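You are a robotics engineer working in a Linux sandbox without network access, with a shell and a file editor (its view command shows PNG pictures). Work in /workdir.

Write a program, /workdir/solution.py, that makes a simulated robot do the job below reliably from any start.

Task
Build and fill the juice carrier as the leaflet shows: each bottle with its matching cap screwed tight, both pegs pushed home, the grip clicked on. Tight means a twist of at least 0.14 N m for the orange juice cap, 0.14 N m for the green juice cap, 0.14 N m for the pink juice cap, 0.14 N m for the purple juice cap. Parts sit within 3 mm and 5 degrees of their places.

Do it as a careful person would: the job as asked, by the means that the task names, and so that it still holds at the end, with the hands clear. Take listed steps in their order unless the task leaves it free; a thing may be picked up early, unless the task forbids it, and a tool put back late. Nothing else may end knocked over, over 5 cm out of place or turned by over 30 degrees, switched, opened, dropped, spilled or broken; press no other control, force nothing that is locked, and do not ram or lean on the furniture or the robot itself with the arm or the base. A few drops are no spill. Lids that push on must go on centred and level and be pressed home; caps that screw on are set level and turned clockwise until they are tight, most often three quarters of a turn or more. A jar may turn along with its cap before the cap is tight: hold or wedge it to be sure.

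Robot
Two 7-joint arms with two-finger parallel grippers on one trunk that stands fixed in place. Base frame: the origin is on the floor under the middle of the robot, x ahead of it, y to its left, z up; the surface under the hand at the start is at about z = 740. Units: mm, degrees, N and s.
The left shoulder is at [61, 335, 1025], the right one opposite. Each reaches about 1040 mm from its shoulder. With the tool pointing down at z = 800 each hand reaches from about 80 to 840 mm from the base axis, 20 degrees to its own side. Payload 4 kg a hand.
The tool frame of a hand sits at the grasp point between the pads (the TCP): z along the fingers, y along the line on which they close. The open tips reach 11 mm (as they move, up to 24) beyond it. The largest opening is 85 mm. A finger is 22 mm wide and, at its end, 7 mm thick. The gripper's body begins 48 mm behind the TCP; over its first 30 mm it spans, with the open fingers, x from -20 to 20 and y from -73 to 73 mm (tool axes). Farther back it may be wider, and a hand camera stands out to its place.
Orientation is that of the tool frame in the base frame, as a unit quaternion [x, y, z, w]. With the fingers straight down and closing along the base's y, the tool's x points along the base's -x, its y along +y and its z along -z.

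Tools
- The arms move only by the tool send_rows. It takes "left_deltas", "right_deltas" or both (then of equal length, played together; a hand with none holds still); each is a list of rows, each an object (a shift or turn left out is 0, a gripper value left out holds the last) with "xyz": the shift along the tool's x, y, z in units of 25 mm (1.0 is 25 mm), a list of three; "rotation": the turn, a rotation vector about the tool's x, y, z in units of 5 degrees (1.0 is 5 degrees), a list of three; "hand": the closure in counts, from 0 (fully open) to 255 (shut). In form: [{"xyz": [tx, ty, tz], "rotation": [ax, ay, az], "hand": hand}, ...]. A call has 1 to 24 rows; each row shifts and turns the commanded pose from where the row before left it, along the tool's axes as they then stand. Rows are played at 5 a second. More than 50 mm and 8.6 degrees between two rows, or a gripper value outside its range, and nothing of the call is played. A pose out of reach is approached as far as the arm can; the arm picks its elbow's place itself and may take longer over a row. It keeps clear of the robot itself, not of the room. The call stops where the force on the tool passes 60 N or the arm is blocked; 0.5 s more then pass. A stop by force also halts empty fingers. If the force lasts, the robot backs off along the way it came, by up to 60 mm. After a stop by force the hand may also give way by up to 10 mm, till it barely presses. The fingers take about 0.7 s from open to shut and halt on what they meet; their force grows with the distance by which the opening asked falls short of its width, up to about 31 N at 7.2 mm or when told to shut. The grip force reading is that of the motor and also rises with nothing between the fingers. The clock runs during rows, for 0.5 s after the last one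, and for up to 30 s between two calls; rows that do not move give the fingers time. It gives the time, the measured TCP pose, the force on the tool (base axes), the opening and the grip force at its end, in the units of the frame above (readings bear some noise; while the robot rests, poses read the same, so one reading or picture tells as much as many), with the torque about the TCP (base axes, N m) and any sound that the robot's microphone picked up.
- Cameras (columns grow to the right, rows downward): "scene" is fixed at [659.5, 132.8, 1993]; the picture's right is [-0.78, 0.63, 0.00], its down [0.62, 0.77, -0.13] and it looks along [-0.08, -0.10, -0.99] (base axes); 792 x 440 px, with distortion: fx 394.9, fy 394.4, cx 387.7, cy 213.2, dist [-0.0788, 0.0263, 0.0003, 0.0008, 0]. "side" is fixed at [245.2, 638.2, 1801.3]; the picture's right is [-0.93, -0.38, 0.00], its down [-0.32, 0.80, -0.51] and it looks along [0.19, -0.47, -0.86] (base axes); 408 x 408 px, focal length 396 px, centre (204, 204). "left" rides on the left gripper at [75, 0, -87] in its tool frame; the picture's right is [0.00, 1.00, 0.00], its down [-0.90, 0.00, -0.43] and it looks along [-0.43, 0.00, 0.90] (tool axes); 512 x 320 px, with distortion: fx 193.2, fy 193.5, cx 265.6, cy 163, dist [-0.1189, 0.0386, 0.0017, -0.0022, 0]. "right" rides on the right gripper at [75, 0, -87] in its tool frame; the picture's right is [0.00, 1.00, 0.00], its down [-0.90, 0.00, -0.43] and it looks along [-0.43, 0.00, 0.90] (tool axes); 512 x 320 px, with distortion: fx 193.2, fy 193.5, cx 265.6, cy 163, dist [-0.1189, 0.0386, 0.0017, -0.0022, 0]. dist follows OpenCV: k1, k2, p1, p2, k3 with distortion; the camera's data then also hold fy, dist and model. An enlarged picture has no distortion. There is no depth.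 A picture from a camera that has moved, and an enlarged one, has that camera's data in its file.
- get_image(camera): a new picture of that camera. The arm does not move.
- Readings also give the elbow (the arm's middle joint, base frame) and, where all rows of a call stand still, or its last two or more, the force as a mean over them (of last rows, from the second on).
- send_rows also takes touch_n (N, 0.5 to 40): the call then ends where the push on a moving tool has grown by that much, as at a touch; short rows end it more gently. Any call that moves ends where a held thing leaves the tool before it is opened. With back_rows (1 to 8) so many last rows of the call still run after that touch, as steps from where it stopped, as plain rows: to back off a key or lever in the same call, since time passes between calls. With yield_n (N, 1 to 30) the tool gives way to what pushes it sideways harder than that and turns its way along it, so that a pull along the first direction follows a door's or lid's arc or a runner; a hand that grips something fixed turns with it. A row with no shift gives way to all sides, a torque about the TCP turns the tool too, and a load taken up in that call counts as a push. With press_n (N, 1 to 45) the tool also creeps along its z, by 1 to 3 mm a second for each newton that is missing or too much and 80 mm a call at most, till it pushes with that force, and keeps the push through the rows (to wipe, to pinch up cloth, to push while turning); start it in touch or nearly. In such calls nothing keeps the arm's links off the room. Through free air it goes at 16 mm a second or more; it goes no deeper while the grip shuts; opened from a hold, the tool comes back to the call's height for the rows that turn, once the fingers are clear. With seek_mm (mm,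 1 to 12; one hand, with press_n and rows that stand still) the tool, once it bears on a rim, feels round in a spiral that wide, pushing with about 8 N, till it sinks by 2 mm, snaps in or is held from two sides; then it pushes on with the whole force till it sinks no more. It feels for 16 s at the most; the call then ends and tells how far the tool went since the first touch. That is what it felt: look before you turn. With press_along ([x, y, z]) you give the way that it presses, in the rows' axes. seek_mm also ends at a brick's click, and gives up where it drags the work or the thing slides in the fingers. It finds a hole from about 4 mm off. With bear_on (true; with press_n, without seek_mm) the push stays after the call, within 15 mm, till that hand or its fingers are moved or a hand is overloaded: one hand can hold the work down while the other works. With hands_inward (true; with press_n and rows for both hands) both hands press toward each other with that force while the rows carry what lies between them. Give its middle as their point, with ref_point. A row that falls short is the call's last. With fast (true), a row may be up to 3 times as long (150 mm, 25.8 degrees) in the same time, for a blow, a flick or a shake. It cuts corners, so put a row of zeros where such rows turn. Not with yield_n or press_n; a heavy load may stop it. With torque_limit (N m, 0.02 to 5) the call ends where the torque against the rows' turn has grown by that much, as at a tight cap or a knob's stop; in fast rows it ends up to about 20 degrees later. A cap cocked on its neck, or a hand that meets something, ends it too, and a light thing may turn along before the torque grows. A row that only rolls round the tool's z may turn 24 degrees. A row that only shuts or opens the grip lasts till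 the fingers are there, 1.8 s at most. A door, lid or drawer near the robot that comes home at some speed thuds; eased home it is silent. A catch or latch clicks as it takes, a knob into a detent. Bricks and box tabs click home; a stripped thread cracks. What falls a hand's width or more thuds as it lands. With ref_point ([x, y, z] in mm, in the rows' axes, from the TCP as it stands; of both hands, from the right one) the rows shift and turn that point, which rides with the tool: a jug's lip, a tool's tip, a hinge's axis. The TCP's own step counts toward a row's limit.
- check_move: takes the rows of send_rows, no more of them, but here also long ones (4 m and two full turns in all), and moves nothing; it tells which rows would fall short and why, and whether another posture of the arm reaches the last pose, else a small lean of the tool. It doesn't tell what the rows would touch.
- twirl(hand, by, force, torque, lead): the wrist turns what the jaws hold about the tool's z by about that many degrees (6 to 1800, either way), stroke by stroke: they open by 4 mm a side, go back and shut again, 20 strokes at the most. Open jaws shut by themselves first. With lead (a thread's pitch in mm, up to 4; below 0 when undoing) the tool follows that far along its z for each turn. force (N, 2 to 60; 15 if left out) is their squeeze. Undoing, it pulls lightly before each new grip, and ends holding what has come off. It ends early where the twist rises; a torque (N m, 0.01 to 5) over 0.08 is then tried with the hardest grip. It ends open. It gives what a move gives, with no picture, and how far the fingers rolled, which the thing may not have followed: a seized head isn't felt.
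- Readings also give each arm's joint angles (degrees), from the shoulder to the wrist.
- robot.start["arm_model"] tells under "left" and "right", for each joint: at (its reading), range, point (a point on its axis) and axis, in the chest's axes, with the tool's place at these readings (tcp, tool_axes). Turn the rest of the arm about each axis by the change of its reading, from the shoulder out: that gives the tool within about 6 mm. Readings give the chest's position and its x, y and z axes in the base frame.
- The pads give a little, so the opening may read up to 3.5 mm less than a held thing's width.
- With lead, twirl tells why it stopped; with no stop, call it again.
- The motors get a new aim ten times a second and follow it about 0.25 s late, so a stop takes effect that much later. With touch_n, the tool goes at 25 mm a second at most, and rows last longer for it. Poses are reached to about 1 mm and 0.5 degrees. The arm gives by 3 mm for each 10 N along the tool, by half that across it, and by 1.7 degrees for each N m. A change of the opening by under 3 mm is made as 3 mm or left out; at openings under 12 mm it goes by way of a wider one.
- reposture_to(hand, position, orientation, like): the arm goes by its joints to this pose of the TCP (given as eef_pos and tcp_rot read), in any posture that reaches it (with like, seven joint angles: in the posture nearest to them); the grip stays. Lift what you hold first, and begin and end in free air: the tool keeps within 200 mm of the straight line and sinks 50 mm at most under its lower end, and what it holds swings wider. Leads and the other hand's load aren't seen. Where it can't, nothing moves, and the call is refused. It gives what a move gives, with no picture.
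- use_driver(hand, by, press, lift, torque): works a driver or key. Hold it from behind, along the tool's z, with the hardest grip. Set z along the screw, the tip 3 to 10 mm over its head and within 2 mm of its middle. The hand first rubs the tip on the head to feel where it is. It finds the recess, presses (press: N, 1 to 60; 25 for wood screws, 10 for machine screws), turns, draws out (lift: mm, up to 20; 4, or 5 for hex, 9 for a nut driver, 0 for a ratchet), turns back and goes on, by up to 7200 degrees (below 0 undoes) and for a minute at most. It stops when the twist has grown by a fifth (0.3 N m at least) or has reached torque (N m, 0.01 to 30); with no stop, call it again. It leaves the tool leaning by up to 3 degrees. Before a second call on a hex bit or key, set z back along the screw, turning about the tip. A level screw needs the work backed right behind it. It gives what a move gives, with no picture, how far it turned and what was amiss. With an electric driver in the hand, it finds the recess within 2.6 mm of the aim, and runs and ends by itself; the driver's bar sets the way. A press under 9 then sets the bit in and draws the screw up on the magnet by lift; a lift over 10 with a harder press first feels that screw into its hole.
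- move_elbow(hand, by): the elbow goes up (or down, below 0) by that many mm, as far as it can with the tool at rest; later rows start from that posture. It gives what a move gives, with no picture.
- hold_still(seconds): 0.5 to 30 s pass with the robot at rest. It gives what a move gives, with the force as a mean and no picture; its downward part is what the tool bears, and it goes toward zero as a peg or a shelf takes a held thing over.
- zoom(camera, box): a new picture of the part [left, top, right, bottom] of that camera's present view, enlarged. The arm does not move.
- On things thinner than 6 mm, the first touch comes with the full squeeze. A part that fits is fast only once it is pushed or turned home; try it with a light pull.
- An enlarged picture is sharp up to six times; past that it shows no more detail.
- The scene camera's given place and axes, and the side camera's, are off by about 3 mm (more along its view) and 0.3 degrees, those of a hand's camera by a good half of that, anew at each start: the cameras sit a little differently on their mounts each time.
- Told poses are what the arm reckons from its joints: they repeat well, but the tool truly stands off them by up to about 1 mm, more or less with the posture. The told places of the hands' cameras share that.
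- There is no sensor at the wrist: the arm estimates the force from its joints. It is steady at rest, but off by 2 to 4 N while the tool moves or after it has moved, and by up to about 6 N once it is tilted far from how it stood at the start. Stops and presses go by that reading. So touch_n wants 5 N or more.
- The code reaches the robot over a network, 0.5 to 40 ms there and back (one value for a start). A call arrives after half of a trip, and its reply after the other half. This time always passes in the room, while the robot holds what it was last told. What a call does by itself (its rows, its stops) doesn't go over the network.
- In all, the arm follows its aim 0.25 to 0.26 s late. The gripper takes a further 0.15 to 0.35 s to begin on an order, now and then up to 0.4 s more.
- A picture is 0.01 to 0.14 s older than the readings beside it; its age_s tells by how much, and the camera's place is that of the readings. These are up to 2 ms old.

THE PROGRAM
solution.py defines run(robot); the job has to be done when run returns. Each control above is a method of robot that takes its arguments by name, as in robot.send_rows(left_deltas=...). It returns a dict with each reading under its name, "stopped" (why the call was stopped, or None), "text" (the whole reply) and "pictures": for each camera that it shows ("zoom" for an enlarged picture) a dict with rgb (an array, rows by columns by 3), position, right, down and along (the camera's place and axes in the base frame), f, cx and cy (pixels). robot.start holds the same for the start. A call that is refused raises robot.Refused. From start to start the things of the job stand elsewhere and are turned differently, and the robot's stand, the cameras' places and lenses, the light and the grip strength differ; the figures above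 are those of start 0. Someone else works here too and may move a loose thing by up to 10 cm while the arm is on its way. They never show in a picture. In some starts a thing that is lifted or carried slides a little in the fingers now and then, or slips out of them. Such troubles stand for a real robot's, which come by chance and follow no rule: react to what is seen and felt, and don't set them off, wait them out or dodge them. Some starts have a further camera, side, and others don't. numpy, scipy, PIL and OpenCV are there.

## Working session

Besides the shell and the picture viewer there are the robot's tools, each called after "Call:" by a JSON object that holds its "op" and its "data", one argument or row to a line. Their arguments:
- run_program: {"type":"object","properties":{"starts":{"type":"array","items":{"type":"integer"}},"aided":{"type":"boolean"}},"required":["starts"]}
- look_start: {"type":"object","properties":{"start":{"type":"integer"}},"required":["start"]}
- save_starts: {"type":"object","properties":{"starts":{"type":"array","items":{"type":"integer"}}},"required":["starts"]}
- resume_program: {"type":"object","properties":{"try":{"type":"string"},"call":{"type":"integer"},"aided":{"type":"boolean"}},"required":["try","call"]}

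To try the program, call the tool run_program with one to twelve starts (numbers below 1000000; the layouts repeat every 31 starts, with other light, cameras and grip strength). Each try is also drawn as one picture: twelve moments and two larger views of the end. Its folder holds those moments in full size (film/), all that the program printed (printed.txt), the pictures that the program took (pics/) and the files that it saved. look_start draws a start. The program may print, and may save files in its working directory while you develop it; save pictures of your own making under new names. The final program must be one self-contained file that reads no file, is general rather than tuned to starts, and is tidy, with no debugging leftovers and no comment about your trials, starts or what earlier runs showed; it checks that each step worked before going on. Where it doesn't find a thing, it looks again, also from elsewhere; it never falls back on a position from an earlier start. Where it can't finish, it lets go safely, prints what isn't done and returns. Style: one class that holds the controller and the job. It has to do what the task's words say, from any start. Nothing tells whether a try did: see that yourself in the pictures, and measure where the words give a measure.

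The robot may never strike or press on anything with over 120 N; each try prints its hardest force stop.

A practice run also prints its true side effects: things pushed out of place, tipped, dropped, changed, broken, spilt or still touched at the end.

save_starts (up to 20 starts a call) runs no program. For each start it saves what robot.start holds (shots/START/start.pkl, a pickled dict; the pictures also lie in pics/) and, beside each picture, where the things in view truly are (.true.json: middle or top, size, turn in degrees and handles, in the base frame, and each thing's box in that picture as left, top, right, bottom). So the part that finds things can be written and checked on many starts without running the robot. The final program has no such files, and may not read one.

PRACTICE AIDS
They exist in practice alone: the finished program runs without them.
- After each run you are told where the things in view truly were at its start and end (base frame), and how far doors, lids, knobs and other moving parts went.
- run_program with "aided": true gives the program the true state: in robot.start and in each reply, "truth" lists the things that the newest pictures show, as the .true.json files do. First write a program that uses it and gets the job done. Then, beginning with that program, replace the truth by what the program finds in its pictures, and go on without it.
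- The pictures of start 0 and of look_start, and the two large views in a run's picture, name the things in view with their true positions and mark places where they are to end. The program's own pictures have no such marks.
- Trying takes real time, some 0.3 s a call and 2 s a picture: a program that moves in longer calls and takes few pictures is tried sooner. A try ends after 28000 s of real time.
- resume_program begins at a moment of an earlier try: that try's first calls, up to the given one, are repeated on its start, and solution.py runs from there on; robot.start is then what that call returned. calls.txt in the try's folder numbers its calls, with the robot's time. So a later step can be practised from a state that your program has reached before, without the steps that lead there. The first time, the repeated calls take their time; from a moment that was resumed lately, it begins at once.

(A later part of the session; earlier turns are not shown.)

```bash
cd /workdir && cat src/c_parts.py src/dev.py
```

```text
# ------------------------------------------------------------------ the robot and the kit

TABLE = 740.0
WORK_AREA = np.array([(285.0, -720.0), (1060.0, 720.0)])
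SIDE = {"left": 1, "right": -1}
OTHER = {"left": "right", "right": "left"}
SHOULDER = np.array([61.0, 335.0, 1025.0])
WRIST = 309.5                  # from the TCP back to the wrist's middle
ARM_SPAN = (262.0, 724.0)      # from the shoulder to the wrist
UPPER_ARM, FOREARM = 421.0, 314.5
EASY_TWIST = 15.0              # the last joint's angle from which it can turn equally far both ways
DOWN = np.diag([-1.0, 1, -1, 1])

# Poses of the tool from which its camera sees the origin.
SIGHTS = [frame(yaw=yaw) @ turn(lean * Y) @ DOWN @ frame(yaw=spin) @ frame(np.negative(spot))
          for yaw in range(0, 360, 30) for lean in (15, 35, 55) for spin in range(0, 360, 60)
          for spot in ((0, 0, 180), (-110, 0, 140), (0, 140, 150), (0, -140, 150))]

# Each model has its origin in the middle of its underside; boards lie along x.
MODELS = {
    "base": shape(box((-71.5, 71.5), (-72.9, 72.9), (0, 12)), *mirrored(
        box((63.3, 71.5), (-72.9, 72.9), (12, 78)),
        *mirrored(box((57.6, 63.3), (4.3, 58.9), (12, 78)), box((57.6, 63.3), (65.6, 72.9), (12, 78)),
                  box((3.5, 57.6), (4.5, 7.5), (12, 20)), box((3.5, 6.5), (7.5, 59), (12, 20)), axis=1))),
    "slat": shape(box((-63, 63), (-3, 3), (0, 30)), spacing=2.0),
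    "divider": shape(box((-58, 58), (-3, 3), (0, 30)), *mirrored(box((4.5, 58), (-3, 3), (30, 60))), spacing=2.0),
    "handle": shape(*mirrored(box((3.5, 63), (-4, 4), (0, 30)),
                              plate([(39.7, 139), (60.9, 139), (55.9, 165), (39.7, 165)], 8)),
                    box((-63, 63), (-4, 4), (30, 43.5)), box((-49, 49), (-4, 4), (43.5, 53)),
                    plate([(-63, 53), (63, 53), (63, 128), (60.9, 139), (-60.9, 139), (-63, 128)], 8),
                    plate([(-55.9, 165), (55.9, 165), (52, 185), (-52, 185)], 8), bevel=0.8),
    "peg": shape(box((-8.75, 8.75), (-7.9, 7.9), (0, 15.8)),
                 np.vstack([ring(3.9, -8.75, n=16), ring(3.9, -27, n=16), ring(2.1, -29.5, n=16)])[:, ::-1] + 7.9 * Z,
                 spacing=1.5, bevel=1.1),
    "grip": shape(box((-38, 38), (-9, 9), (16, 20)), *mirrored(box((-38, 38), (4.7, 9), (0, 16)), axis=1),
                  spacing=2.0, bevel=1.1),
    "bottle": shape(np.vstack([ring(10, 0, 12.5, 32), ring(10, 1.5, 14, 32), ring(10, 83.5, 14, 32), ring(14.85, 100)]),
                    np.vstack([ring(14.85, 100), ring(14.85, 117.4)]),
                    marks=[apply(frame(yaw=yaw), box((24.1,), (-16.7, 16.7), (43, 73))[[0, 2, 3, 1]])
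                           for yaw in (0, 90, 180, 270)], bare=(1,)),
    "cap": shape(np.vstack([ring(18.2, 0, n=48), ring(18.2, 14, n=48)]), marks=[ring(15.2, 0, n=48)[::-1]],
                 spacing=2.0, bevel=0.9),
    "rack": shape(box((-52, 52), (-158, 60), (0, 12)), *mirrored(
        *[box((0, 50), (y + s * 4, y + s * 9), (12, 22)) for y in range(-140, 1, 35) for s in (-1, 1)],
        *[box((0, 50), (40 + s * 5, 40 + s * 10), (12, 34)) for s in (-1, 1)]), spacing=4.0),
    "leaflet": shape(np.vstack([box((0, 170), (-210, 210), (0,)), box((148,), (-210, 210), (257,))]), spacing=8.0),
}
SYMMETRY = {"leaflet": 360, "rack": 360, "base": 180, "slat": 180, "divider": 180, "handle": 180, "peg": 360, "grip": 180, "bottle": 90, "cap": 30}

# The ranges of hue, chroma and lightness of each thing's colour, measured against the table's grey.
WOOD = ((3, 16), (0.3, 0.8), (-0.9, 0.5))
BROWN = ((-14, 1), (0.2, 0.6), (-2, -0.2))
PAINTS = {
    "base": WOOD, "plain slat": WOOD, "divider": WOOD, "handle": WOOD, "rack": BROWN, "peg": BROWN,
    "green slat": ((70, 112), (0.2, 2), (-2, 0.3)),
    "grip": ((-200, 200), (-1, 0.15), (-2, -0.44)),
    "leaflet": ((-200, 200), (-1, 0.25), (0.15, 2)),
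    "orange cap": ((-4, 16), (0.85, 3), (-1, 0.5)), "orange bottle": ((-2, 22), (0.45, 3), (-0.6, 0.5)),
    "green cap": ((78, 112), (0.35, 3), (-1, 0.5)), "green bottle": ((28, 62), (0.25, 3), (-1, 0.5)),
    "pink cap": ((-66, -44), (0.35, 3), (-0.5, 0.5)), "pink bottle": ((-41, -15), (0.25, 3), (-0.5, 0.5)),
    "purple cap": ((-145, -104), (0.25, 3), (-1, 0.5)), "purple bottle": ((-100, -64), (0.14, 3), (-1, 0.2)),
}

# Where the boards stand across the rack.
RACK_SLOTS = {"green slat 1": -140, "plain slat 1": -105, "green slat 2": -70, "plain slat 2": -35,
              "divider": 0, "handle": 40}

# The leaflet's view from above, in the frame of the carrier's base.
CELLS = {"purple": (-32, 33.2), "pink": (32, 33.2), "orange": (-32, -33.2), "green": (32, -33.2)}
WALL = 71.5                    # from the middle to the outside of a wall with a peg hole
PEG_SEAT = np.array([80.25, 0, 52.3])
PEGS = ("peg 1", "peg 2")
CAP_HEIGHT = 106.0             # of a tight cap's rim over its bottle's foot
KIT = ["leaflet", "base", "rack", *RACK_SLOTS, *[f"{colour} {kind}" for kind in ("cap", "bottle") for colour in CELLS],
       *PEGS, "grip"]


def kind_of(name):
    return next(word for word in name.split() if word in MODELS)


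def model_of(name):
    return MODELS[kind_of(name)]


def sort_of(name):
    """The name without the number that tells two of a sort apart."""
    return name.rstrip(" 12")


def paint_of(name):
    return PAINTS[sort_of(name)]


def yaws_of(name):
    """The turns in which a thing is searched for. The leaflet faces the robot."""
    if name == "leaflet":
        return np.arange(-30, 31, 6)
    return np.arange(0, SYMMETRY[kind_of(name)], {"cap": 30, "bottle": 15, "peg": 15}.get(kind_of(name), 9))


def grasp(point, width, opening, yaw=0, pitch=0, roll=0, inset=7, cost=0.0, skew=0):
    """A hold with the pads on a point of a thing, that far (inset) from the finger tips.

    At yaw 0 the fingers come from above and close along the thing's y, with the camera on its -x side;
    pitch leans the hand towards +x. With roll the hand tips a board over in its slot, about the board's x,
    and with skew it turns a small thing on the table as the fingers close.
    "pose" is the tool's pose relative to the held thing, "pick" relative to the thing as it stands.
    """
    tip = gripper_boxes(width)[0, 1, 2]
    pose = frame(point, yaw) @ turn(pitch * Y) @ DOWN @ frame((inset - tip) * Z)
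    return {"pose": pose, "pick": moved(pose, frame((*point[:2], 5)), (0, 0, 0, roll, 0, skew)), "width": width,
            "opening": opening + 2 * (point[2] - 5) * abs(np.radians(roll)), "slack": 3 + abs(skew) / 4,
            "cost": cost + (pitch / 30) ** 2 + (roll / 4) ** 2 + (skew / 15) ** 2}


def low_grasp(width, opening, yaw, pitch, x=0.0, skew=0):
    """A hold on a low thing, with the finger tips just over the table."""
    height = 2.5 + 6 * np.cos(np.radians(pitch)) + 11 * abs(np.sin(np.radians(pitch)))
    return grasp((x, 0, height), width, opening, yaw, pitch, inset=6, skew=skew)


def bar_grasp(yaw, slant, spin, back):
    """A level hold on the handle's top bar, with the lower finger in the hand hole."""
    pose = frame(175 * Z, yaw + slant) @ turn(90 * Y) @ turn(spin * Z) @ frame(-back * Z)
    return {"pose": pose, "pick": pose, "width": 20, "opening": 30, "slack": 3, "cost": (slant / 18) ** 2 + back - 14}


LEANS = (0, 15, -15, 30, -30, 45, -45)
GRASPS = {
    "base": [grasp((64.5 * side, y, 66), 14, 40, yaw, pitch, inset=14, cost=abs(y) / 40)
             for side in (-1, 1) for y in (0, 28, -28) for yaw in (90, 270) for pitch in LEANS],
    "slat": [grasp((0, 0, 30 - depth / 2), 6, 16, yaw, 0, roll, depth / 2, (16 - depth) / 8)
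             for yaw in (0, 180) for roll in (0, 5, -5) for depth in (16, 10)],
    "divider": [grasp((43 * side, 0, 53), 6, 16, 90 - 90 * side, pitch, roll)
                for side in (-1, 1) for pitch in (0, 10, 20) for roll in (0, 4, -4, 8, -8)],
    "handle": [bar_grasp(yaw, slant, spin, back) for yaw in (90, 270) for spin in (90, 270)
               for slant, back in ((0, 14), (14, 14), (-14, 14), (28, 14), (-28, 14), (0, 20))],
    "bottle": [grasp((0, 0, 110), 28, 60, yaw, pitch, inset=8) for yaw in range(0, 360, 30) for pitch in LEANS],
    "cap": [low_grasp(37, 62, yaw, 0) for yaw in range(0, 360, 30)],
    "peg": [low_grasp(16, 40, 180, pitch, 5) for pitch in (-28, -36)],
    "grip": [grasp((0, 0, 14), 18, 42, yaw, pitch, inset=6) for yaw in (0, 180) for pitch in LEANS],
}


# Holds that only serve to move a thing to another place on the table.
ROUGH_GRASPS = {
    **GRASPS,
    "cap": [low_grasp(37, 62, yaw, pitch) for yaw in range(0, 360, 20) for pitch in (0, 12, 24, 36)],
    "peg": [low_grasp(width, width + 30, yaw, pitch, x, skew) for pitch in (0, 20, -20, 35, 45, 55)
            for width, yaw, x in ((16, 0, 0), (16, 180, 0), (38, 90, -10), (38, 270, -10))
            for skew in ((0, 15, -15, 30, -30) if width == 16 else (0,))],
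    "grip": GRASPS["grip"] + [low_grasp(width, opening, yaw + side, pitch, 0, skew) for side in (0, 180)
                              for width, opening, yaw, skews in ((18, 60, 0, (0, 20, -20, 35, -35)), (76, 85, 90, (0,)))
                              for pitch in (0, 20, -20, 35, 45, 55) for skew in skews],
}

# Lines on which a fallen part can be pinched: a point, the direction, the width, and the least depth of the pads past it.
PINCH_LINES = {
    "slat": [((x, 0, 15), Z, 30, 1.5) for x in (-40, 40)] + [((x, 0, z), Y, 6, 1.5) for x in (-40, 0, 40) for z in (8, 22)],
    "divider": [((x, 0, 30), Z, 60, 1.5) for x in (-25, 25)] + [((x, 0, z), Y, 6, 1.5) for x in (-43, 43) for z in (8, 52)],
    "bottle": [((0, 0, 55), Y, 47, 8)],
    "cap": [((0, 0, 7), Y, 37, 1.5)],
    "peg": [((0, 0, 7.9), Y, 16, -2.5)],
    "grip": [((0, 0, 10), X, 76, -2.5), ((0, 0, 12), Y, 18, 1.5)],
}

# The turns that leave a part looking the same, and those onto a side on which it can be laid on its way up.
SAME_TURNS = {"slat": [180 * X], "peg": [90 * X, 180 * X, 270 * X], "bottle": [90 * Z],
              "cap": [yaw * Z for yaw in range(15, 180, 15)]}
SIDE_TURNS = {"grip": [90 * X, -90 * X], "cap": [90 * Y, -90 * Y], "bottle": [90 * Y, -90 * Y],
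              "slat": [90 * X, -90 * X], "divider": [90 * X, -90 * X]}


def same_poses(name, pose):
    turns = [] if name.startswith("green slat") else SAME_TURNS.get(kind_of(name), [])
    return [pose, *[pose @ about(model_of(name)["middle"], turn(rotvec)) for rotvec in turns]]


@functools.cache
def pinches(kind):
    """Holds from all sides, for a part that has fallen."""
    holds = []
    for (point, axis, width, least), pitch, yaw, inset, aside in itertools.product(
            PINCH_LINES[kind], range(0, 360, 15), (0, 180), (-2.5, 1.5, 3.5, 8, 14), (0, 7.5, -7.5)):
        tip = gripper_boxes(width)[0, 1, 2]
        pose = frame(point) @ swing(Y, axis) @ turn(pitch * Y) @ frame((0, 0, inset - tip), yaw) @ frame(aside * X)
        if inset >= least and box_distance(apply(inv(pose), MODELS[kind]["skin"][::2]), gripper_boxes(width + 6)) > 2:
            holds.append({"pose": pose, "pick": pose, "width": width, "opening": min(85, width + 13), "slack": 4,
                          "cost": abs(aside) / 8 + max(0, 8 - inset) / 3})
    return holds


# ================================================================== development only
import pickle, os, time, glob, traceback
TRUE = {"carrier base": "base", "cross divider": "divider", "handle board": "handle", "mango juice bottle": "orange bottle",
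        "lime juice bottle": "green bottle", "guava juice bottle": "pink bottle", "grape juice bottle": "purple bottle",
        "orange juice cap": "orange cap", "green juice cap": "green cap", "pink juice cap": "pink cap", "purple juice cap": "purple cap"}

def true_pose(t):
    return frame(t["centre"], t["yaw"]) @ frame((10.25 * (t["name"] == "locking peg"), 0, -t["size"][2] / 2))

def log(*a):
    with open("log.txt", "a") as f: print(*a, file=f)

def slim(view):
    return {k: v for k, v in view.items() if k not in ("tones", "colours", "paints", "vacant", "covers")}

class Dev(CarrierJob):
    n = 0
    ncalls = 0
    stop_before = None
    def call(self, control, **a):
        self.ncalls += 1
        r = super().call(control, **a)
        odd = [l for l in r["text"].split("\n") if not l.startswith(("clock", "left_", "right_", "chest", "picture", "stopped")) and l.strip() and "joints allow" not in l and "stops so far" not in l]
        if control == "reposture_to": log(f"   [{self.ncalls}] reposture", a["hand"], np.round(a["like"]), r[a["hand"] + "_joint angles"], r["stopped"], odd)
        if control == "twirl": log(f"   [{self.ncalls}] twirl", a["by"], r["stopped"], r.get("fingers rolled"), odd[:3])
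        if control == "send_rows":
            hands = [h for h in SIDE if h + "_deltas" in a]
            if len(hands) == 2 or "press_n" in a: log(f"   [{self.ncalls}] press", [(r[h + "_eef_pos"], r[h + "_wrist_force"], r[h + "_moment"][2]) for h in hands])
            if r["stopped"] or odd:
                log(f"   [{self.ncalls}]", str(r["stopped"])[:150].replace("the force on the tool changed by as much as was asked", "TOUCH")[:90], str(odd)[:200], [r[h + "_joint angles"] for h in hands] if "touch_n" not in a else "")
        if r.get("truth") and a.get("camera") == "scene" and control == "get_image": self.truth = r["truth"]
        return r

    def set_gap(self, hand, gap):
        super().set_gap(hand, gap)
        if gap == 0: log(f"   [{self.ncalls}] shut {hand}", self.gap(hand), self.force(hand))

    def lower(self, hand, goal, *a, **k):
        r = super().lower(hand, goal, *a, **k)
        log(f"   [{self.ncalls}] lower short {r:.1f}", self.force(hand))
        return r

    def squeeze(self, hand, home):
        r = super().squeeze(hand, home)
        log(f"   [{self.ncalls}] squeeze short {r:.1f}")
        return r

    def take(self, hand, name, hold, *a):
        log(f"   take {name} {hand}", tool_numbers(hand, self.pose(name) @ hold["pick"]).round(), posture(hand, self.pose(name) @ hold["pick"]).round())
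        super().take(hand, name, hold, *a)

    def calibrate(self, hand):
        super().calibrate(hand)
        e = inv(frame(place_of(self.mount[hand]))) @ self.mount_error[hand] @ frame(place_of(self.mount[hand]))
        log("   calibrated", hand, place_of(e).round(1), rotvec_of(e).round(2), place_of(self.pose("base")).round(1))

    def overview(self):
        c = self.ncalls
        v = super().overview()
        self.n += 1
        cv2.imwrite(f"f{self.n:03d}_top.jpg", v["rgb"][:, :, ::-1])
        if not os.path.exists("top.pkl") and not self.built: pickle.dump({"view": slim(v), "truth": getattr(self, "truth", [])}, open("top.pkl", "wb"))
        self.finds = [f"  f{self.n:03d} top({self.ncalls - c}):"]
        return v

    def found(self, name, view, pose, merit, anywhere):
        old = self.things.get(name)
        if pose is None: return
        d = 999 if old is None else norm(place_of(old) - place_of(pose))
        self.finds.append(f"{'?' * anywhere}{name[:2]}{name.split()[-1][0]} {merit:.2f}" + (f" AT {place_of(pose).round().astype(int).tolist()} {yaw_of(pose):.0f} d{d:.0f}" if d > 6 else ""))

    def survey(self, name):
        self.finds = []
        try: super().survey(name)
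        finally:
            log(*self.finds)
            self.tell()

    def tell(self):
        now = {}
        for t in getattr(self, "truth", []):
            k = t["name"]
            while k in now: k += "+"
            now[k] = (*[int(v) for v in t["centre"]], int(t["yaw"]), t.get("tilt"))
        old = getattr(self, "told", {})
        ch = [f"{k} {v}" for k, v in now.items() if k in old and (norm(np.subtract(v[:3], old[k][:3])) > 1.5 or abs(wrap(v[3] - old[k][3])) > 1 or v[4] != old[k][4])]
        if ch: log("  truth:", "; ".join(ch))
        self.told = now

    def picture(self, camera, *a, **k):
        v = super().picture(camera, *a, **k)
        if camera in SIDE:
            v["grippers"] = [((round(self.gap(camera)), 16), self.tool(camera)), ((round(self.gap(OTHER[camera])),), self.tool(OTHER[camera]))]
        return v

    def draw(self, name, views, res):
        ims = []
        for view in views:
            im = cv2.resize(view["rgb"], None, fx=2, fy=2, interpolation=cv2.INTER_CUBIC).copy()
            for v, P, uv, n, w in res["matches"] if res else []:
                if v is view:
                    q = project(view, apply(res["pose"], P))
                    for a, b, nn, ww in zip(q, uv, n, w):
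                        ok = abs((a - b) @ nn) < 1 and ww > 0.01
                        cv2.circle(im, tuple(int(round(t * 16)) for t in (a + 0.5) * 2 - 0.5), 18, (0, 255, 255) if ok else (255, 0, 0), -1, cv2.LINE_AA, 4)
            ims.append(cv2.resize(im, (1024, 640)))
        self.n += 1
        cv2.imwrite(f"f{self.n:03d}_{name.replace(' ', '_')}.jpg", np.hstack(ims)[:, :, ::-1])

    def dump(self, **k):
        with open(f"f{self.n:03d}.pkl", "wb") as f:
            pickle.dump({**k, "views": [slim(v) for v in k["views"]], "things": dict(self.things), "held": dict(self.held), "tools": {h: self.tool(h) for h in SIDE}, "gaps": {h: self.gap(h) for h in SIDE}}, f)

    def hunted(self, name, views, spot, res):
        if views: self.draw("hunt " + name, views, res)
        self.dump(name=name, views=views, spot=spot, new=res and res["pose"], truth=getattr(self, "truth", []))
        log(f"  f{self.n:03d} HUNT {name} at {spot.round()} views {len(views)}:", res and f"sup {res['support']:.2f}/{res['count']} col {res['share']:.2f} mid {apply(res['pose'], model_of(name)['middle']).round(1)} up {res['pose'][2, :3].round(2)}", f"cpu {time.process_time():.0f}")

    def seen(self, name, views, res):
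        self.draw(name, views, res)
        old = self.pose(name)
        self.dump(name=name, views=views, old=old, new=res["pose"])
        who = traceback.extract_stack()[-2].name
        who = traceback.extract_stack()[-4].name if who == "refine" else who
        c = frame(model_of(name)["middle"])
        d = inv(old @ c) @ res["pose"] @ c
        if who == "check_load":
            t = self.tool(next(h for h in SIDE if self.held[h] and self.held[h][0] == name)) @ frame(16 * Z)
            d = inv(t) @ res["pose"] @ inv(old) @ t
        log(f"  f{self.n:03d} {who}{len(views)} {name}: sup {res['support']:.2f}/{res['count']} col {res.get('share', -1):.2f} at {place_of(res['pose']).round(1)} {yaw_of(res['pose']):.1f} d {place_of(d).round(1)} {rotvec_of(d).round(1)}")

    def state(self):
        s = {k: v for k, v in self.__dict__.items() if k not in ("robot", "lens", "top", "tiles")}
        s["top"], s["tiles"] = None, {}
        s["reading"] = {k: v for k, v in self.reading.items() if k != "pictures"}
        s["lens"] = {c: {**slim(l), "rgb": np.zeros(l["rgb"].shape[:2] + (0,))} for c, l in self.lens.items()}
        return s

    def mark(self, label):
        log(f"== {label} call {self.ncalls} clock {self.reading['clock']} real {time.time() - T0:.0f} cpu {time.process_time():.0f}")
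        with open(f"state_{self.reading['clock']:.1f}_{self.ncalls}.pkl", "wb") as f:
            pickle.dump(self.state(), f)

    def attempt(self, title, action):
        self.mark(title)
        if title == self.stop_before: raise SystemExit
        def loud():
            try: action()
            except Exception as e:
                log("!!", title, repr(e))
                if not isinstance(e, (Setback, self.robot.Refused)):
                    log(traceback.format_exc()); raise Setback("BUG " + repr(e))
                raise
        return super().attempt(title, loud)

T0 = time.time()

def make(robot):
    if robot.start["clock"] == 0: return Dev(robot)
    files = [f for f in glob.glob("/workdir/runs/*/state_*.pkl") if abs(float(f.split("_")[-2]) - robot.start["clock"]) < 6]
    for f in sorted(files, key=lambda f: (round(abs(float(f.split("_")[-2]) - robot.start["clock"])), -os.path.getmtime(f))):
        s = pickle.load(open(f, "rb"))
        if all(norm(np.subtract(s["reading"][k], robot.start[k])) < 3 for k in ("left_eef_pos", "right_eef_pos")):
            job = Dev.__new__(Dev)
            job.__dict__.update(s); job.robot = robot; job.reading.update(robot.start); job.stop_before = None
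            log("resumed", f)
            return job
    raise RuntimeError("no state")
```

```bash
cd /workdir && sed -n 1,330p src/d_arm.py
```

```text
def tool_pose(numbers):
    """The tool's pose from six numbers: its place, its lean from straight down (two) and its twist."""
    return frame(numbers[:3]) @ turn((*numbers[3:5], 0)) @ frame(yaw=numbers[5]) @ DOWN


def arm_vector(hand, pose):
    return place_of(pose) - WRIST * pose[:3, 2] - SHOULDER * (1, SIDE[hand], 1)


def is_level(pose):
    return pose[2, 2] > -0.3


def posture(hand, pose):
    """The seven joint angles that reach the pose with the elbow at its highest."""
    mirror = np.array([1, SIDE[hand], 1])
    x, y, z = arm_vector(hand, pose) * mirror
    span = np.clip(norm((x, y, z)), UPPER_ARM - FOREARM + 1, UPPER_ARM + FOREARM - 1)
    bend = np.arccos((span ** 2 - UPPER_ARM ** 2 - FOREARM ** 2) / (2 * UPPER_ARM * FOREARM))
    lean = np.arctan2(np.hypot(x, y), z) - np.arctan2(FOREARM * np.sin(bend), UPPER_ARM + FOREARM * np.cos(bend))
    heading, lean, bend = np.degrees([np.arctan2(y, x), lean, bend])
    forearm = frame(yaw=heading) @ turn((lean + bend) * Y)
    r = forearm[:3, :3].T @ (pose[:3, :3] * np.outer(mirror, mirror))
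    sign = -1 if is_level(pose) else 1
    wrist = np.degrees([np.arctan2(sign * r[1, 2], sign * r[0, 2]), sign * np.arccos(np.clip(r[2, 2], -1, 1)),
                        np.arctan2(-sign * r[2, 1], sign * r[2, 0])])
    return np.r_[-heading, lean, 0, bend, wrist]


def tool_numbers(hand, pose):
    """The inverse of tool_pose, with the twist inside the range of that hand's last joint."""
    lean = unit(np.cross(-Z, pose[:3, 2])) * np.degrees(np.arccos(np.clip(-pose[2, 2], -1, 1)))
    joints = posture(hand, pose)
    near = SIDE[hand] * (180 - joints[0] - joints[6] + joints[4] * np.cos(np.radians(joints[1] + joints[3])))
    return np.r_[place_of(pose), lean[:2], near + wrap(yaw_of(turn(-lean) @ pose @ DOWN) - near)]


def strain(hand, pose):
    """Zero for a comfortable pose, infinite for one out of reach."""
    arm, joints = arm_vector(hand, pose), posture(hand, pose)
    span, ahead = norm(arm), np.inf if is_level(pose) else arm[0] + max(0, SIDE[hand] * arm[1])
    heading, sway, bend, twist = np.abs(joints[[0, 4, 5, 6]] - (0, 0, 0, EASY_TWIST))
    if not ARM_SPAN[0] - 1 < span < ARM_SPAN[1] + 1 or heading > 90 or sway > 135 or bend > 113 or twist > 150:
        return np.inf
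    excess = np.array([span - 680, 320 - span, 170 - ahead, heading - 65, 12 - joints[1], sway - 90, bend - 100,
                       25 - bend, twist - 90])
    return ((excess.clip(0) / (30, 30, 20, 8, 10, 20, 8, 10, 35)) ** 2).sum()


def within_reach(hand, pose, roomy=False):
    """The pose, shifted level as far as is needed; if roomy, also so that the elbow stays ahead of the shoulder."""
    arm = arm_vector(hand, pose)
    level = np.sqrt(max(np.clip(norm(arm), ARM_SPAN[0], ARM_SPAN[1]) ** 2 - arm[2] ** 2, 0))
    under_elbow = FOREARM ** 2 - (0.98 * UPPER_ARM - arm[2]) ** 2
    if roomy and under_elbow > 0:
        level = max(level, 0.2 * UPPER_ARM + np.sqrt(under_elbow))
    return frame(unit(arm * (1, 1, 0)) * (level - norm(arm[:2]))) @ pose


def upright_tool(hand, place, twist=0.0):
    """The tool pointing down at that place, turned by so much from the middle of its range."""
    x, y, _ = np.asarray(place) - SHOULDER * (1, SIDE[hand], 1)
    return tool_pose([*place, 0, 0, np.degrees(np.arctan2(y, x)) + SIDE[hand] * (180 - EASY_TWIST + twist)])


def poses_between(hand, start, end, step=45.0):
    a, b = tool_numbers(hand, start), tool_numbers(hand, end)
    n = int(max(norm((b - a)[:3]) / step, (norm((b - a)[3:5]) + abs(b[5] - a[5])) / 8)) + 1
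    return [tool_pose(a + (b - a) * (k + 1) / n) for k in range(n)]


def rows_along(start, poses):
    steps = [inv(a) @ b for a, b in zip([start, *poses], poses)]
    return [{"xyz": (place_of(s) / 25).tolist(), "rotation": (rotvec_of(s) / 5).tolist()} for s in steps]


def closure(gap):
    return int(np.clip(round((85.1 - gap) * 3), 0, 255))


@functools.cache
def gripper_body(gap, boxes=None):
    """The gripper, or its first so many boxes, as a body that hides things and stands in the way."""
    return shape(*[box(*(bounds + np.outer((-1.5, 1.5), X + Z)).T) for bounds in gripper_boxes(gap)[:boxes]], spacing=5.0)


def arm_line(hand, pose):
    """Points along the middle of the arm, from the elbow to the gripper."""
    heading, lean = posture(hand, pose)[:2]
    elbow = frame(SHOULDER, -heading) @ turn(lean * Y) @ frame(UPPER_ARM * Z)
    joints = [place_of(elbow) * (1, SIDE[hand], 1), apply(pose, -WRIST * Z), apply(pose, -170 * Z)]
    return np.vstack([np.linspace(a, b, 6) for a, b in zip(joints, joints[1:])])


def arms_apart(poses):
    return cKDTree(arm_line("left", poses["left"])).query(arm_line("right", poses["right"]))[0].min()


def from_above(pose, hold, table):
    """Whether the hand comes from above and stays over the table in that hold on a thing with that pose."""
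    tool = pose @ hold["pose"]
    return tool[2, 2] < -0.49 and lowest_point(tool, hold["width"]) > table + 0.4


def partners(name, tool, gap):
    """The holds in which a hand can take over a board from the other one, whose tool has that pose on it."""
    points = skins([(gripper_body(gap + 16), tool)])[::3]
    return [{**hold, "opening": 26} for hold in GRASPS[kind_of(name)] if hold["cost"] < 0.5
            and abs(hold["pose"][:3, 2] @ tool[:3, 2]) < 0.3
            and box_distance(apply(inv(hold["pose"]), points), gripper_boxes(26)) > 8]


class Setback(Exception):
    """An attempt has failed in a way that may be tried again."""


class CarrierJob:
    """Controls both arms and does the job."""

    def __init__(self, robot):
        self.robot = robot
        self.reading = dict(robot.start)
        self.table = TABLE
        self.things = {name: frame((0, y, 12)) for name, y in RACK_SLOTS.items()}
        self.things["rack"] = frame()                      # pose of each thing that was found and is not in a hand
        self.racked = list(RACK_SLOTS)                     # the boards that stand in the rack
        self.built = []                                    # the parts that are in the carrier
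        self.astray = {}                                   # parts that may have fallen, with where they last were
        self.held = {hand: None for hand in SIDE}          # name and pose in the tool frame
        self.grip_gap = {hand: 0.0 for hand in SIDE}       # the opening at the last grip
        self.origin = None                                 # where the held thing stood
        self.finished = []                                 # the steps done that do not add a part
        self.sounds, self.rng = [], np.random.default_rng(0)
        self.scene_error, self.tiles, self.top = None, {}, None
        self.aim = {hand: self.tool(hand) for hand in SIDE}
        self.aim_checks = {hand: 1 for hand in SIDE}
        self.at_work = sorted(SIDE, key=lambda hand: SIDE[hand] * self.aim[hand][1, 3])
        self.lens = {camera: as_view(picture) for camera, picture in robot.start["pictures"].items()}
        self.mount = {hand: inv(self.tool(hand)) @ self.lens[hand]["pose"] for hand in SIDE}
        self.mount_error = {hand: None for hand in SIDE}

    # -------------------------------------------------------------- readings and plain moves

    def call(self, control, **arguments):
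        reply = getattr(self.robot, control)(**arguments)
        self.reading.update(reply)
        self.sounds += [line for line in reply["text"].splitlines() if line.startswith("heard")]
        return reply

    def tool(self, hand):
        pose = frame(self.reading[f"{hand}_eef_pos"])
        pose[:3, :3] = Rotation.from_quat(self.reading[f"{hand}_tcp_rot"]).as_matrix()
        return pose

    def gap(self, hand):
        return self.reading[f"{hand}_finger_gap"]

    def force(self, hand):
        return np.array(self.reading[f"{hand}_wrist_force"], float)

    def reset_aim(self, hand):
        self.aim[hand], self.aim_checks[hand] = self.tool(hand), 1

    def follow(self, hand, poses, gap=None, **options):
        """Moves through the poses. Returns whether the hand got to the last one."""
        for first in range(0, len(poses), 24):
            part = poses[first:first + 24]
            rows = rows_along(self.aim[hand], part)
            if gap is not None:
                rows[0]["hand"] = closure(gap)
            reply = self.call("send_rows", **{f"{hand}_deltas": rows}, **options)
            self.aim[hand] = part[-1]
            ended = reply["stopped"] or (first + 24 < len(poses) and "out of reach" in reply["text"])
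            if ended:
                self.reset_aim(hand)
            self.check_hold(hand)
            if ended:
                return False
        error = inv(self.aim[hand]) @ self.tool(hand)
        if norm(place_of(error)) > 4 or norm(rotvec_of(error)) > 2:
            self.reset_aim(hand)
            return False
        if not options and norm(place_of(error)) < 1.5:
            # Rows start from the robot's own aim, which is only known as the mean of where the tool stops.
            self.aim_checks[hand] += 1
            share = 1 / min(self.aim_checks[hand], 8)
            self.aim[hand] = self.aim[hand] @ frame(share * place_of(error)) @ turn(share * rotvec_of(error))
        return True

    def check_hold(self, hand):
        if self.held[hand] and self.gap(hand) < self.grip_gap[hand] - 3:
            name = self.held[hand][0]
            self.lose(name)
            raise Setback(f"the {name} slipped out of the fingers")

    def slide(self, hand, goal, step=45.0, **options):
        """A straight move that ends at rest."""
        return self.follow(hand, poses_between(hand, self.aim[hand], goal, step) + [goal], **options)

    def slide_both(self, goals, step):
        paths = {hand: poses_between(hand, self.aim[hand], goals[hand], step) for hand in SIDE}
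        count = max(len(path) for path in paths.values())
        reply = self.call("send_rows", **{f"{hand}_deltas": rows_along(self.aim[hand], path) + [{}] * (count - len(path))
                                          for hand, path in paths.items()})
        self.aim.update({hand: self.tool(hand) for hand in SIDE} if reply["stopped"] else goals)
        return not reply["stopped"]

    def set_gap(self, hand, gap):
        self.call("send_rows", **{f"{hand}_deltas": [{"hand": closure(gap)}]})

    # -------------------------------------------------------------- the room

    def pose(self, name):
        for hand, load in self.held.items():
            if load and load[0] == name:
                return self.tool(hand) @ load[1]
        return self.things[name]

    def group(self, name):
        """The things that move as one with the named one."""
        if name == "base":
            return ["base", *self.built]
        return ["rack", *self.racked] if name in ("rack", *self.racked) else [name]

    def note(self, name, pose):
        """Notes where a thing is. What stands in the base, or with it in the rack, goes along."""
        change = pose @ inv(self.things.setdefault(name, pose))
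        for other in self.group(name):
            self.things[other] = change @ self.things[other]

    def loads(self):
        return [load[0] for load in self.held.values() if load]

    def is_known(self, name):
        return name in self.things and self.things[name][2, 3] > self.table - 50

    def has_fallen(self, name):
        return self.is_loose(name) and kind_of(name) in PINCH_LINES and self.pose(name)[2, 2] < 0.994

    def is_loose(self, name):
        return name in self.things and name not in ("base", *self.racked, *self.built)

    def lose(self, name):
        """Notes that a thing is no longer known to be where it was."""
        if name != "base":
            self.astray[name] = self.pose(name)
        self.things.pop(name, None)
        self.built = [other for other in self.built if other != name]
        self.held = {hand: None if load and load[0] == name else load for hand, load in self.held.items()}

    def doubt(self, name):
        """Has a loose thing searched for anew, as it may have been knocked over."""
        if self.is_loose(name):
            self.lose(name)

    def bodies(self, *skipped):
        """Model and pose of everything in the room and in the hands, but for the named things."""
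        return [(model_of(name), self.pose(name)) for name in (*self.things, *self.loads()) if name not in skipped]

    def gripper(self, hand):
        return gripper_body(round(self.gap(hand))), self.tool(hand)

    def obstacles(self, *skipped):
        return skins(self.bodies(*skipped))

    def clearance(self, tool, gap, points, load=None):
        """Free distance round the gripper, and round what it holds, at that pose."""
        local = apply(inv(tool), points)
        near = (np.abs(local[:, 0] - 24) < 110) & (np.abs(local[:, 1]) < 105) & (local[:, 2] < 56)
        result = min(30, lowest_point(tool, gap) - self.table + 8, box_distance(local[near], gripper_boxes(gap)))
        if load:
            model, pose = model_of(load[0]), tool @ load[1]
            result = min(result, box_distance(apply(inv(pose), points), model["bounds"][None]),
                         apply(pose, model["corners"])[:, 2].min() - self.table + 8)
        return result

    def crowding(self, tool, width, opening, points):
        """The cost of coming to that pose with the fingers so far open, and of closing them to the width."""
        free = min(self.clearance(tool @ frame(-back * Z), opening, points) for back in (0, 20, 45, 85))
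        return np.inf if free < 0.5 or lowest_point(tool, width) < self.table - 0.5 else 6 * max(0, 1 - free / 8) ** 2

    def route(self, hand, goal, gap):
        """A way to the goal that suits the arm and keeps clear of everything. A load goes round things rather than over."""
        start, load = self.aim[hand], self.held[hand]
        points = np.vstack([self.obstacles(load and load[0])[::3], skins([self.gripper(OTHER[hand])])])
        ends = [(self.clearance(pose, gap, points, load), place_of(pose)) for pose in (start, goal)]
        way, floor = (place_of(goal) - place_of(start)) * (1, 1, 0), min(start[2, 3], goal[2, 3])
        track = np.array([tool_numbers(hand, pose) for pose in poses_between(hand, start, goal, 30)[:-1]])
        if not len(track):
            return [goal, goal]
        arch = np.sin(np.linspace(0, np.pi, len(track) + 2))[1:-1, None]

        def lifted(pose, height):
            return within_reach(hand, frame((height - pose[2, 3]) * Z) @ pose, norm(way) > 250)

        def lowest(pose):
            margin = min(22, *[free - 2 + 0.3 * norm((place - place_of(pose))[:2]) for free, place in ends])
            heights = np.arange(floor if load else pose[2, 3], 1300, 15)
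            return next((z for z in heights if self.clearance(lifted(pose, z), gap, points, load) >= margin), 1300)

        def option(bow, righting):
            """Cost and corners of a way that bows aside, and on which the tool's lean lessens by that share."""
            numbers = track + arch * (bow * np.r_[np.cross(Z, way), 0, 0, 0] - righting * track * (0, 0, 0, 1, 1, 0))
            poses = [tool_pose(row) for row in numbers]
            heights = np.array([start[2, 3], *[lowest(pose) for pose in poses], goal[2, 3]])
            heights[1:-1] = np.max([heights[:-2], heights[1:-1], heights[2:]], 0)
            heights = np.minimum(np.maximum.accumulate(heights), np.maximum.accumulate(heights[::-1])[::-1])[1:-1]
            first, last = [within_reach(hand, frame(max(0, z - pose[2, 3]) * Z) @ pose)
                           for pose, z in ((start, heights[0]), (goal, heights[-1]))]
            corners = [first, first, *[lifted(pose, z) for pose, z in zip(poses, heights)], last, last, goal, goal]
            worst = min(30, max(strain(hand, pose) for pose in corners))
            cost = (heights.mean() - floor) * (1 if load else 0.2) + 5 * max(0, heights.max() - 1150)
            return cost + 25 * max(0, worst - 2), corners

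        least, corners = np.inf, None
        bows = (0, 0.2, -0.2, 0.4, -0.4, 0.6, -0.6) if norm(way) > 150 else (0,)
        rightings = (0,) if is_level(start) or is_level(goal) else (0, 1)
        for extra, *kind in sorted((60 * abs(bow) + 30 * righting, bow, righting) for bow in bows for righting in rightings):
            cost, found = option(*kind) if extra < least else (np.inf, None)
            if cost + extra < least:
                least, corners = cost + extra, found
        return sum([poses_between(hand, a, b) for a, b in zip([start, *corners], corners)], [])

    def travel(self, hand, goal, gap=None):
        """Goes to the goal round everything. Where the arm falls short, it tries once more from a fresh posture."""
        if hand not in self.at_work:
            self.at_work.append(hand)
        for fresh in (False, True):
            if fresh:
```

```bash
cd /workdir && sed -n 330,600p src/d_arm.py
```

```text
            if fresh:
                self.unwind(hand)
            if self.follow(hand, self.route(hand, goal, max(self.gap(hand), gap or 0)), gap):
                return
            if self.reading["stopped"]:
                break
            if norm(place_of(goal - self.aim[hand])) < 12 and self.slide(hand, goal):
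                return
            if is_level(goal):
                break
        raise Setback(f"the {hand} hand did not get to its goal")

    def reposture(self, hand, goal):
        """Goes by the joints to a pose in free air, or near it, and so ends with the elbow up and the wrist unwound."""
        for shift in ((0, 0, 0), (0, 0, 60), (0, 100, 0), (80, 0, 0), (-80, 60, 30), (0, 220, 60), (60, -100, 100)):
            near = within_reach(hand, frame(np.multiply(shift, (1, SIDE[hand], 1))) @ goal)
            try:
                self.call("reposture_to", hand=hand, position=place_of(near).tolist(), like=posture(hand, near).tolist(),
                          orientation=Rotation.from_matrix(near[:3, :3]).as_quat().tolist())
            except self.robot.Refused:
                continue
            self.reset_aim(hand)
            self.check_hold(hand)
            return
        raise Setback(f"the {hand} arm finds no way into another posture")

    def raised(self, hand, pose):
        return within_reach(hand, frame(((1140 if self.held[hand] else 1090) - pose[2, 3]) * Z) @ pose, True)

    def unwind(self, hand):
        """Rises into free air and ends there in an easy posture, with the tool pointing down."""
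        self.slide(hand, self.raised(hand, self.aim[hand]))
        x, y, z = place_of(self.aim[hand])
        self.reposture(hand, self.raised(hand, upright_tool(hand, (max(x, 300), y, z))))

    def prepare(self, hand, goal):
        """Brings the arm into a posture from which plain moves lead to the goal."""
        joints, best = np.array(self.reading[f"{hand}_joint angles"]), posture(hand, self.tool(hand))
        if joints[1] < 0 or np.abs(joints - best).max() > 100 or is_level(self.aim[hand]):
            self.unwind(hand)
        if is_level(goal):
            self.travel(hand, self.raised(hand, upright_tool(hand, place_of(goal) - 100 * goal[:3, 2])))
            self.reposture(hand, self.raised(hand, goal))

    def reach(self, hand, goal, gap=85):
        """Takes the empty hand to a pose, with the other one out of the way."""
        self.park(OTHER[hand])
        self.prepare(hand, goal)
        self.travel(hand, within_reach(hand, goal), gap)

    def park(self, hand):
        """Takes the hand out to its own side, out of the other's way and out of the pictures."""
        if hand in self.at_work:
            rest = upright_tool(hand, (260, 730 * SIDE[hand], 1000))
            self.prepare(hand, rest)
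            self.travel(hand, rest, None if self.held[hand] else 85)
            self.at_work.remove(hand)

    def park_both(self):
        """The hand that came last leaves first. If it cannot, the other one goes first the next time."""
        self.at_work.reverse()
        for hand in list(self.at_work):
            self.park(hand)

    # -------------------------------------------------------------- looking

    def picture(self, camera, points=None, margin=12.0):
        """A new picture, enlarged to the points with that margin (mm) round them."""
        lens = dict(self.lens[camera])
        if camera in SIDE:
            lens["pose"] = self.tool(camera) @ self.mount[camera]
        size = np.array(lens["rgb"].shape[1::-1])
        picture = None
        if points is not None:
            uv = project(lens, np.vstack([points + margin * d for d in np.r_[np.eye(3), -np.eye(3)]]))
            low, high = uv.min(0).clip(0, size), uv.max(0).clip(0, size)
            finest = lens["f"] / (3.2 * norm(points.mean(0) - place_of(lens["pose"])))
            half = size / 2 * max(((high - low) / size).max(), finest, 1 / 5)
            if half[0] < 0.45 * size[0]:
                middle = ((low + high) / 2).clip(half, size - half)
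                corners = np.r_[middle - half, middle + half].round().astype(int).tolist()
                picture = self.call("zoom", camera=camera, box=corners)["pictures"]["zoom"]
        picture = picture or self.call("get_image", camera=camera)["pictures"][camera]
        if camera not in SIDE:
            return as_view(picture)
        tool, error = self.tool(camera), self.mount_error[camera]
        view = as_view(picture, np.eye(4) if error is None else tool @ error @ inv(tool))
        view["covers"] = [(gripper_body(round(self.gap(camera)), 16), tool), self.gripper(OTHER[camera])]
        return view

    def vantage(self, hand, points, worth, *skipped):
        """The pose from which that hand's camera best sees the points. worth rates (0 to 1) the directions to it."""
        middle, other = points.mean(0), OTHER[hand]
        covers = [*self.bodies(*skipped), self.gripper(other)]
        swept = [(self.gripper(other)[0], self.tool(other) @ frame(yaw=yaw)) for yaw in range(0, 360, 60)]
        obstacles, best = skins([*self.bodies(), *swept])[::3], (np.inf, None)
        tools = [frame(middle) @ sight for sight in SIGHTS]
        costs = [strain(hand, tool) + 15 * (1 - worth(unit(place_of(tool @ self.mount[hand]) - middle))) for tool in tools]
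        for cost, tool in sorted(zip(costs, tools), key=lambda option: option[0]):
            if cost >= best[0]:
                break
            if arms_apart({hand: tool, other: self.aim[other]}) > 230 and self.clearance(tool, 85, obstacles) >= 30:
                cost += 15 * (1 - unhidden(points, place_of(tool @ self.mount[hand]), covers).mean())
                cost += len(poses_between(hand, self.aim[hand], tool)) / 10
                best = min(best, (cost, tool), key=lambda option: option[0])
        return best[1]

    def overview(self):
        """A sharp view of the whole table, pieced together from enlarged pictures of the scene camera."""
        self.park_both()
        whole = self.picture("scene")
        size = np.array(whole["rgb"].shape[1::-1])
        tile = size * min(1, 1.25 * whole["f"] / (whole["pose"][2, 3] - self.table))
        uv = project(whole, box(np.arange(300, 1000, 25), np.arange(-680, 700, 25), (self.table, self.table + 80)))
        uv = uv[(uv > 0).all(1) & (uv < size).all(1)]
        low, high = np.minimum(uv.min(0), size - tile), np.maximum(uv.max(0) - tile, 0)
        counts = np.ceil((high - low).clip(0) / (0.92 * tile)).astype(int) + 1
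        for corner in itertools.product(*[np.linspace(low[k], high[k], counts[k]) for k in (0, 1)]):
            inside = ((uv > corner) & (uv < corner + tile)).all(1)
            left, top, right, bottom = corners = np.r_[corner, corner + tile].astype(int).tolist()
            tones = whole["tones"][top:bottom, left:right]
            if inside.any() and (corner not in self.tiles or norm(tones - self.tiles[corner][0], axis=2).max() > 0.2):
                self.tiles[corner] = tones, as_view(self.call("zoom", camera="scene", box=corners)["pictures"]["zoom"])
        view = top_view([whole, *[view for _, view in self.tiles.values()]], (200, -800), (1250, 800), self.table, 1.25)
        return view if self.scene_error is None else {**view, "pose": self.scene_error @ view["pose"]}

    def find(self, view, name, least, anywhere=True):
        """Looks for a thing where it was, or anywhere in the picture. Returns whether it was found with that merit."""
        old, group = self.things.get(name), self.group(name)
        parts = [(model_of(other), paint_of(other), np.eye(4) if other == name else inv(old) @ self.things[other])
                 for other in group]
        rest = {**view, "vacant": view["vacant"].copy()}
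        for other, pose in self.things.items():
            if other != name and sort_of(other) == sort_of(name):
                blank_out(rest, model_of(other), pose)
        pose, merit = settle(rest, parts, old, old, 8, 3) if self.is_known(name) else (None, -1)
        if anywhere and (pose is None or (abs(old[2, 3] - self.table) < 4 and not self.has_fallen(name))):
            elsewhere = search(rest, parts, frame(self.table * Z), yaws_of(name if len(group) == 1 else "rack"))
            pose, merit = elsewhere if elsewhere[1] > merit + 0.1 else (pose, merit)
        self.found(name, view, pose, merit, anywhere)
        if merit < max(least, 0.45 if name == "grip" else 0):          # shadows have the grip's colour
            return False
        if old is not None:
            period = SYMMETRY[kind_of(name)]
            pose = about(place_of(pose), frame(yaw=period * round(yaw_of(old @ inv(pose)) / period))) @ pose
        if old is None or norm(place_of(pose) - place_of(old)) > 6 or norm(rotvec_of(inv(old) @ pose)) > 15:
            self.note(name, pose)
        for model, _, place in parts:
            blank_out(view, model, pose @ place)
        return True

    def survey(self, wanted):
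        """Finds everything on the table anew, as things may have been moved. The wanted thing has to be found."""
        view = self.overview()
        changed = norm(view["tones"] - (self.top or view)["tones"], axis=2) > 0.2
        self.top = view
        names = [name for name in KIT if name not in (*self.built, *self.racked, *self.astray, *self.loads())]
        for name in [name for name in names if not self.find(view, name, 0.55, anywhere=False)]:
            self.find(view, name, 0.25)
        for name in ("base", "rack", *self.astray, wanted):
            if not self.is_known(name) and name not in self.loads():
                least = 0.55 if name in self.astray else 0.25
                if not (name in self.astray and self.hunt(name, view, changed) or self.find(view, name, least)):
                    self.look_around(name, least)
                self.astray.pop(name, None)

    def hunt(self, name, top, changed):
        """Searches for a part that may have fallen, however it lies. Returns whether it was found."""
        model, paint = model_of(name), paint_of(name)
        radius = norm(model["bounds"][1] - model["middle"])
        mass = cv2.GaussianBlur(paint_map(top, paint) * (top["vacant"] + changed), (0, 0), radius / 4)
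        spots = []
        while len(spots) < 3 and mass.max() > 0.08:
            peak = cv2.minMaxLoc(mass)[3]
            cv2.circle(mass, peak, int(radius + 30), 0, -1)
            spots.append(point_under(top, peak, self.table + 20))
        spots.insert(1, np.r_[apply(self.astray[name], model["middle"])[:2], self.table + 40])
        for spot in spots:
            views = self.views_round(spot, radius + 45)
            for view, other in itertools.product(views, self.things):
                if paint_of(other) == paint:
                    blank_out(view, model_of(other), self.things[other])
            result = len(views) > 1 and locate(model, paint, views, spot, self.bodies(), self.table)
            self.hunted(name, views, spot, result)
            if result and result["merit"] > 0.11 * max(result["count"], 80):
                pose = at_rest(model, result["pose"], self.table)
                if name.startswith("green slat") and not reads_upright(views, pose):
                    pose = pose @ about(model["middle"], turn(180 * X))
                self.things[name] = max(same_poses(name, pose), key=lambda pose: pose[2, 2])
                return True
        return False

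    def views_round(self, spot, radius):
        """Pictures of a place from three sides, by the hand that is nearer to it. The sides differ from time to time."""
        hand, views, rays = "left" if spot[1] > 0 else "right", [], []
        first = unit(np.r_[self.rng.uniform(-0.7, 0.7, 2), 1])

        def worth(ray):
            return np.prod(np.linalg.svd([*rays, ray])[1]) if rays else ray @ first

        self.park(OTHER[hand])
        for _ in range(3):
            tool = self.vantage(hand, spot + ring(radius / 2, 10), worth)
            if tool is not None:
                self.reach(hand, tool)
                views.append(self.picture(hand, spot[None], radius))
                rays.append(unit(place_of(views[-1]["pose"]) - spot))
        return views

    def look_around(self, name, least):
        """Searches for a thing that the scene camera does not show with the hands' cameras."""
        likely = "right" if kind_of(name) in ("cap", "bottle") else "left"
        for hand in (likely, OTHER[likely]):
            for x, y, twist in ((650, 330, 0), (450, 400, 90), (450, 150, -90), (650, 60, 0), (600, 560, 0)):
                self.reach(hand, upright_tool(hand, (x, y * SIDE[hand], 1030), twist))
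                view = self.picture(hand)
                for model, pose in self.bodies(*self.group(name)) + view["covers"]:
                    blank_out(view, model, pose, 4)
                if self.find(view, name, least):
                    return
        raise Setback(f"the {name} is nowhere to be seen")

    def corners(self, *names):
        return np.vstack([apply(self.pose(name), model_of(name)["corners"]) for name in names])

    def refine(self, name, views, shift, angle):
        """Fits a standing thing to pictures, up to about that shift and turn from where it is thought to be."""
        model, near = model_of(name), np.array([shift, shift, 0.7, 0.05, 0.05, angle])
        result = fit_twice(model, self.pose(name), views, near, near * (3, 3, 1, 1, 1, 2),
                           frame(apply(self.pose(name), model["middle"])), self.bodies(name))
        result["share"] = paint_share(views[0], model, paint_of(name), result["pose"], self.bodies(name))
        self.seen(name, views, result)
        return result

    def calibrate(self, hand):
        """Finds how the hand's camera sits on its mount, from views of the base from all round."""
        shots, self.mount_error[hand] = [], None
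        for twist, height in ((-100, 170), (0, 215), (100, 170)):
            place = place_of(self.pose("base")) + height * Z
            self.reach(hand, upright_tool(hand, place, twist))
            view = self.picture(hand, self.corners("base"))
            rough = self.refine("base", [view], 4, 2)
            result = fit(MODELS["base"], rough["pose"], [view], (1, 1, 1, 0.4, 0.4, 0.4), view["pose"])
            self.seen("base", [view], result)
            if result["support"] < 0.35:
                raise Setback("the base is not where it should be")
            shots.append((self.tool(hand), *result["matches"][0]))
        base, camera = self.pose("base"), frame(place_of(self.mount[hand]))

        def unpack(v):
            return moved(np.eye(4), camera, v[:6]), base @ frame(v[6:9], v[9])

        def residuals(v):
            error, pose = unpack(v)
            parts = [np.r_[v[:6], v[8]] / (2, 2, 2, 0.3, 0.3, 0.3, 1)]
            for tool, view, points, uv, normal, weight in shots:
                shown = project({**view, "pose": tool @ error @ inv(tool) @ view["pose"]}, apply(pose, points))
                parts.append(((shown - uv) * normal).sum(1) * np.sqrt(weight))
            return np.concatenate(parts)

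        solution = least_squares(residuals, np.zeros(10))
        self.mount_error[hand], self.things["base"] = unpack(solution.x)
```

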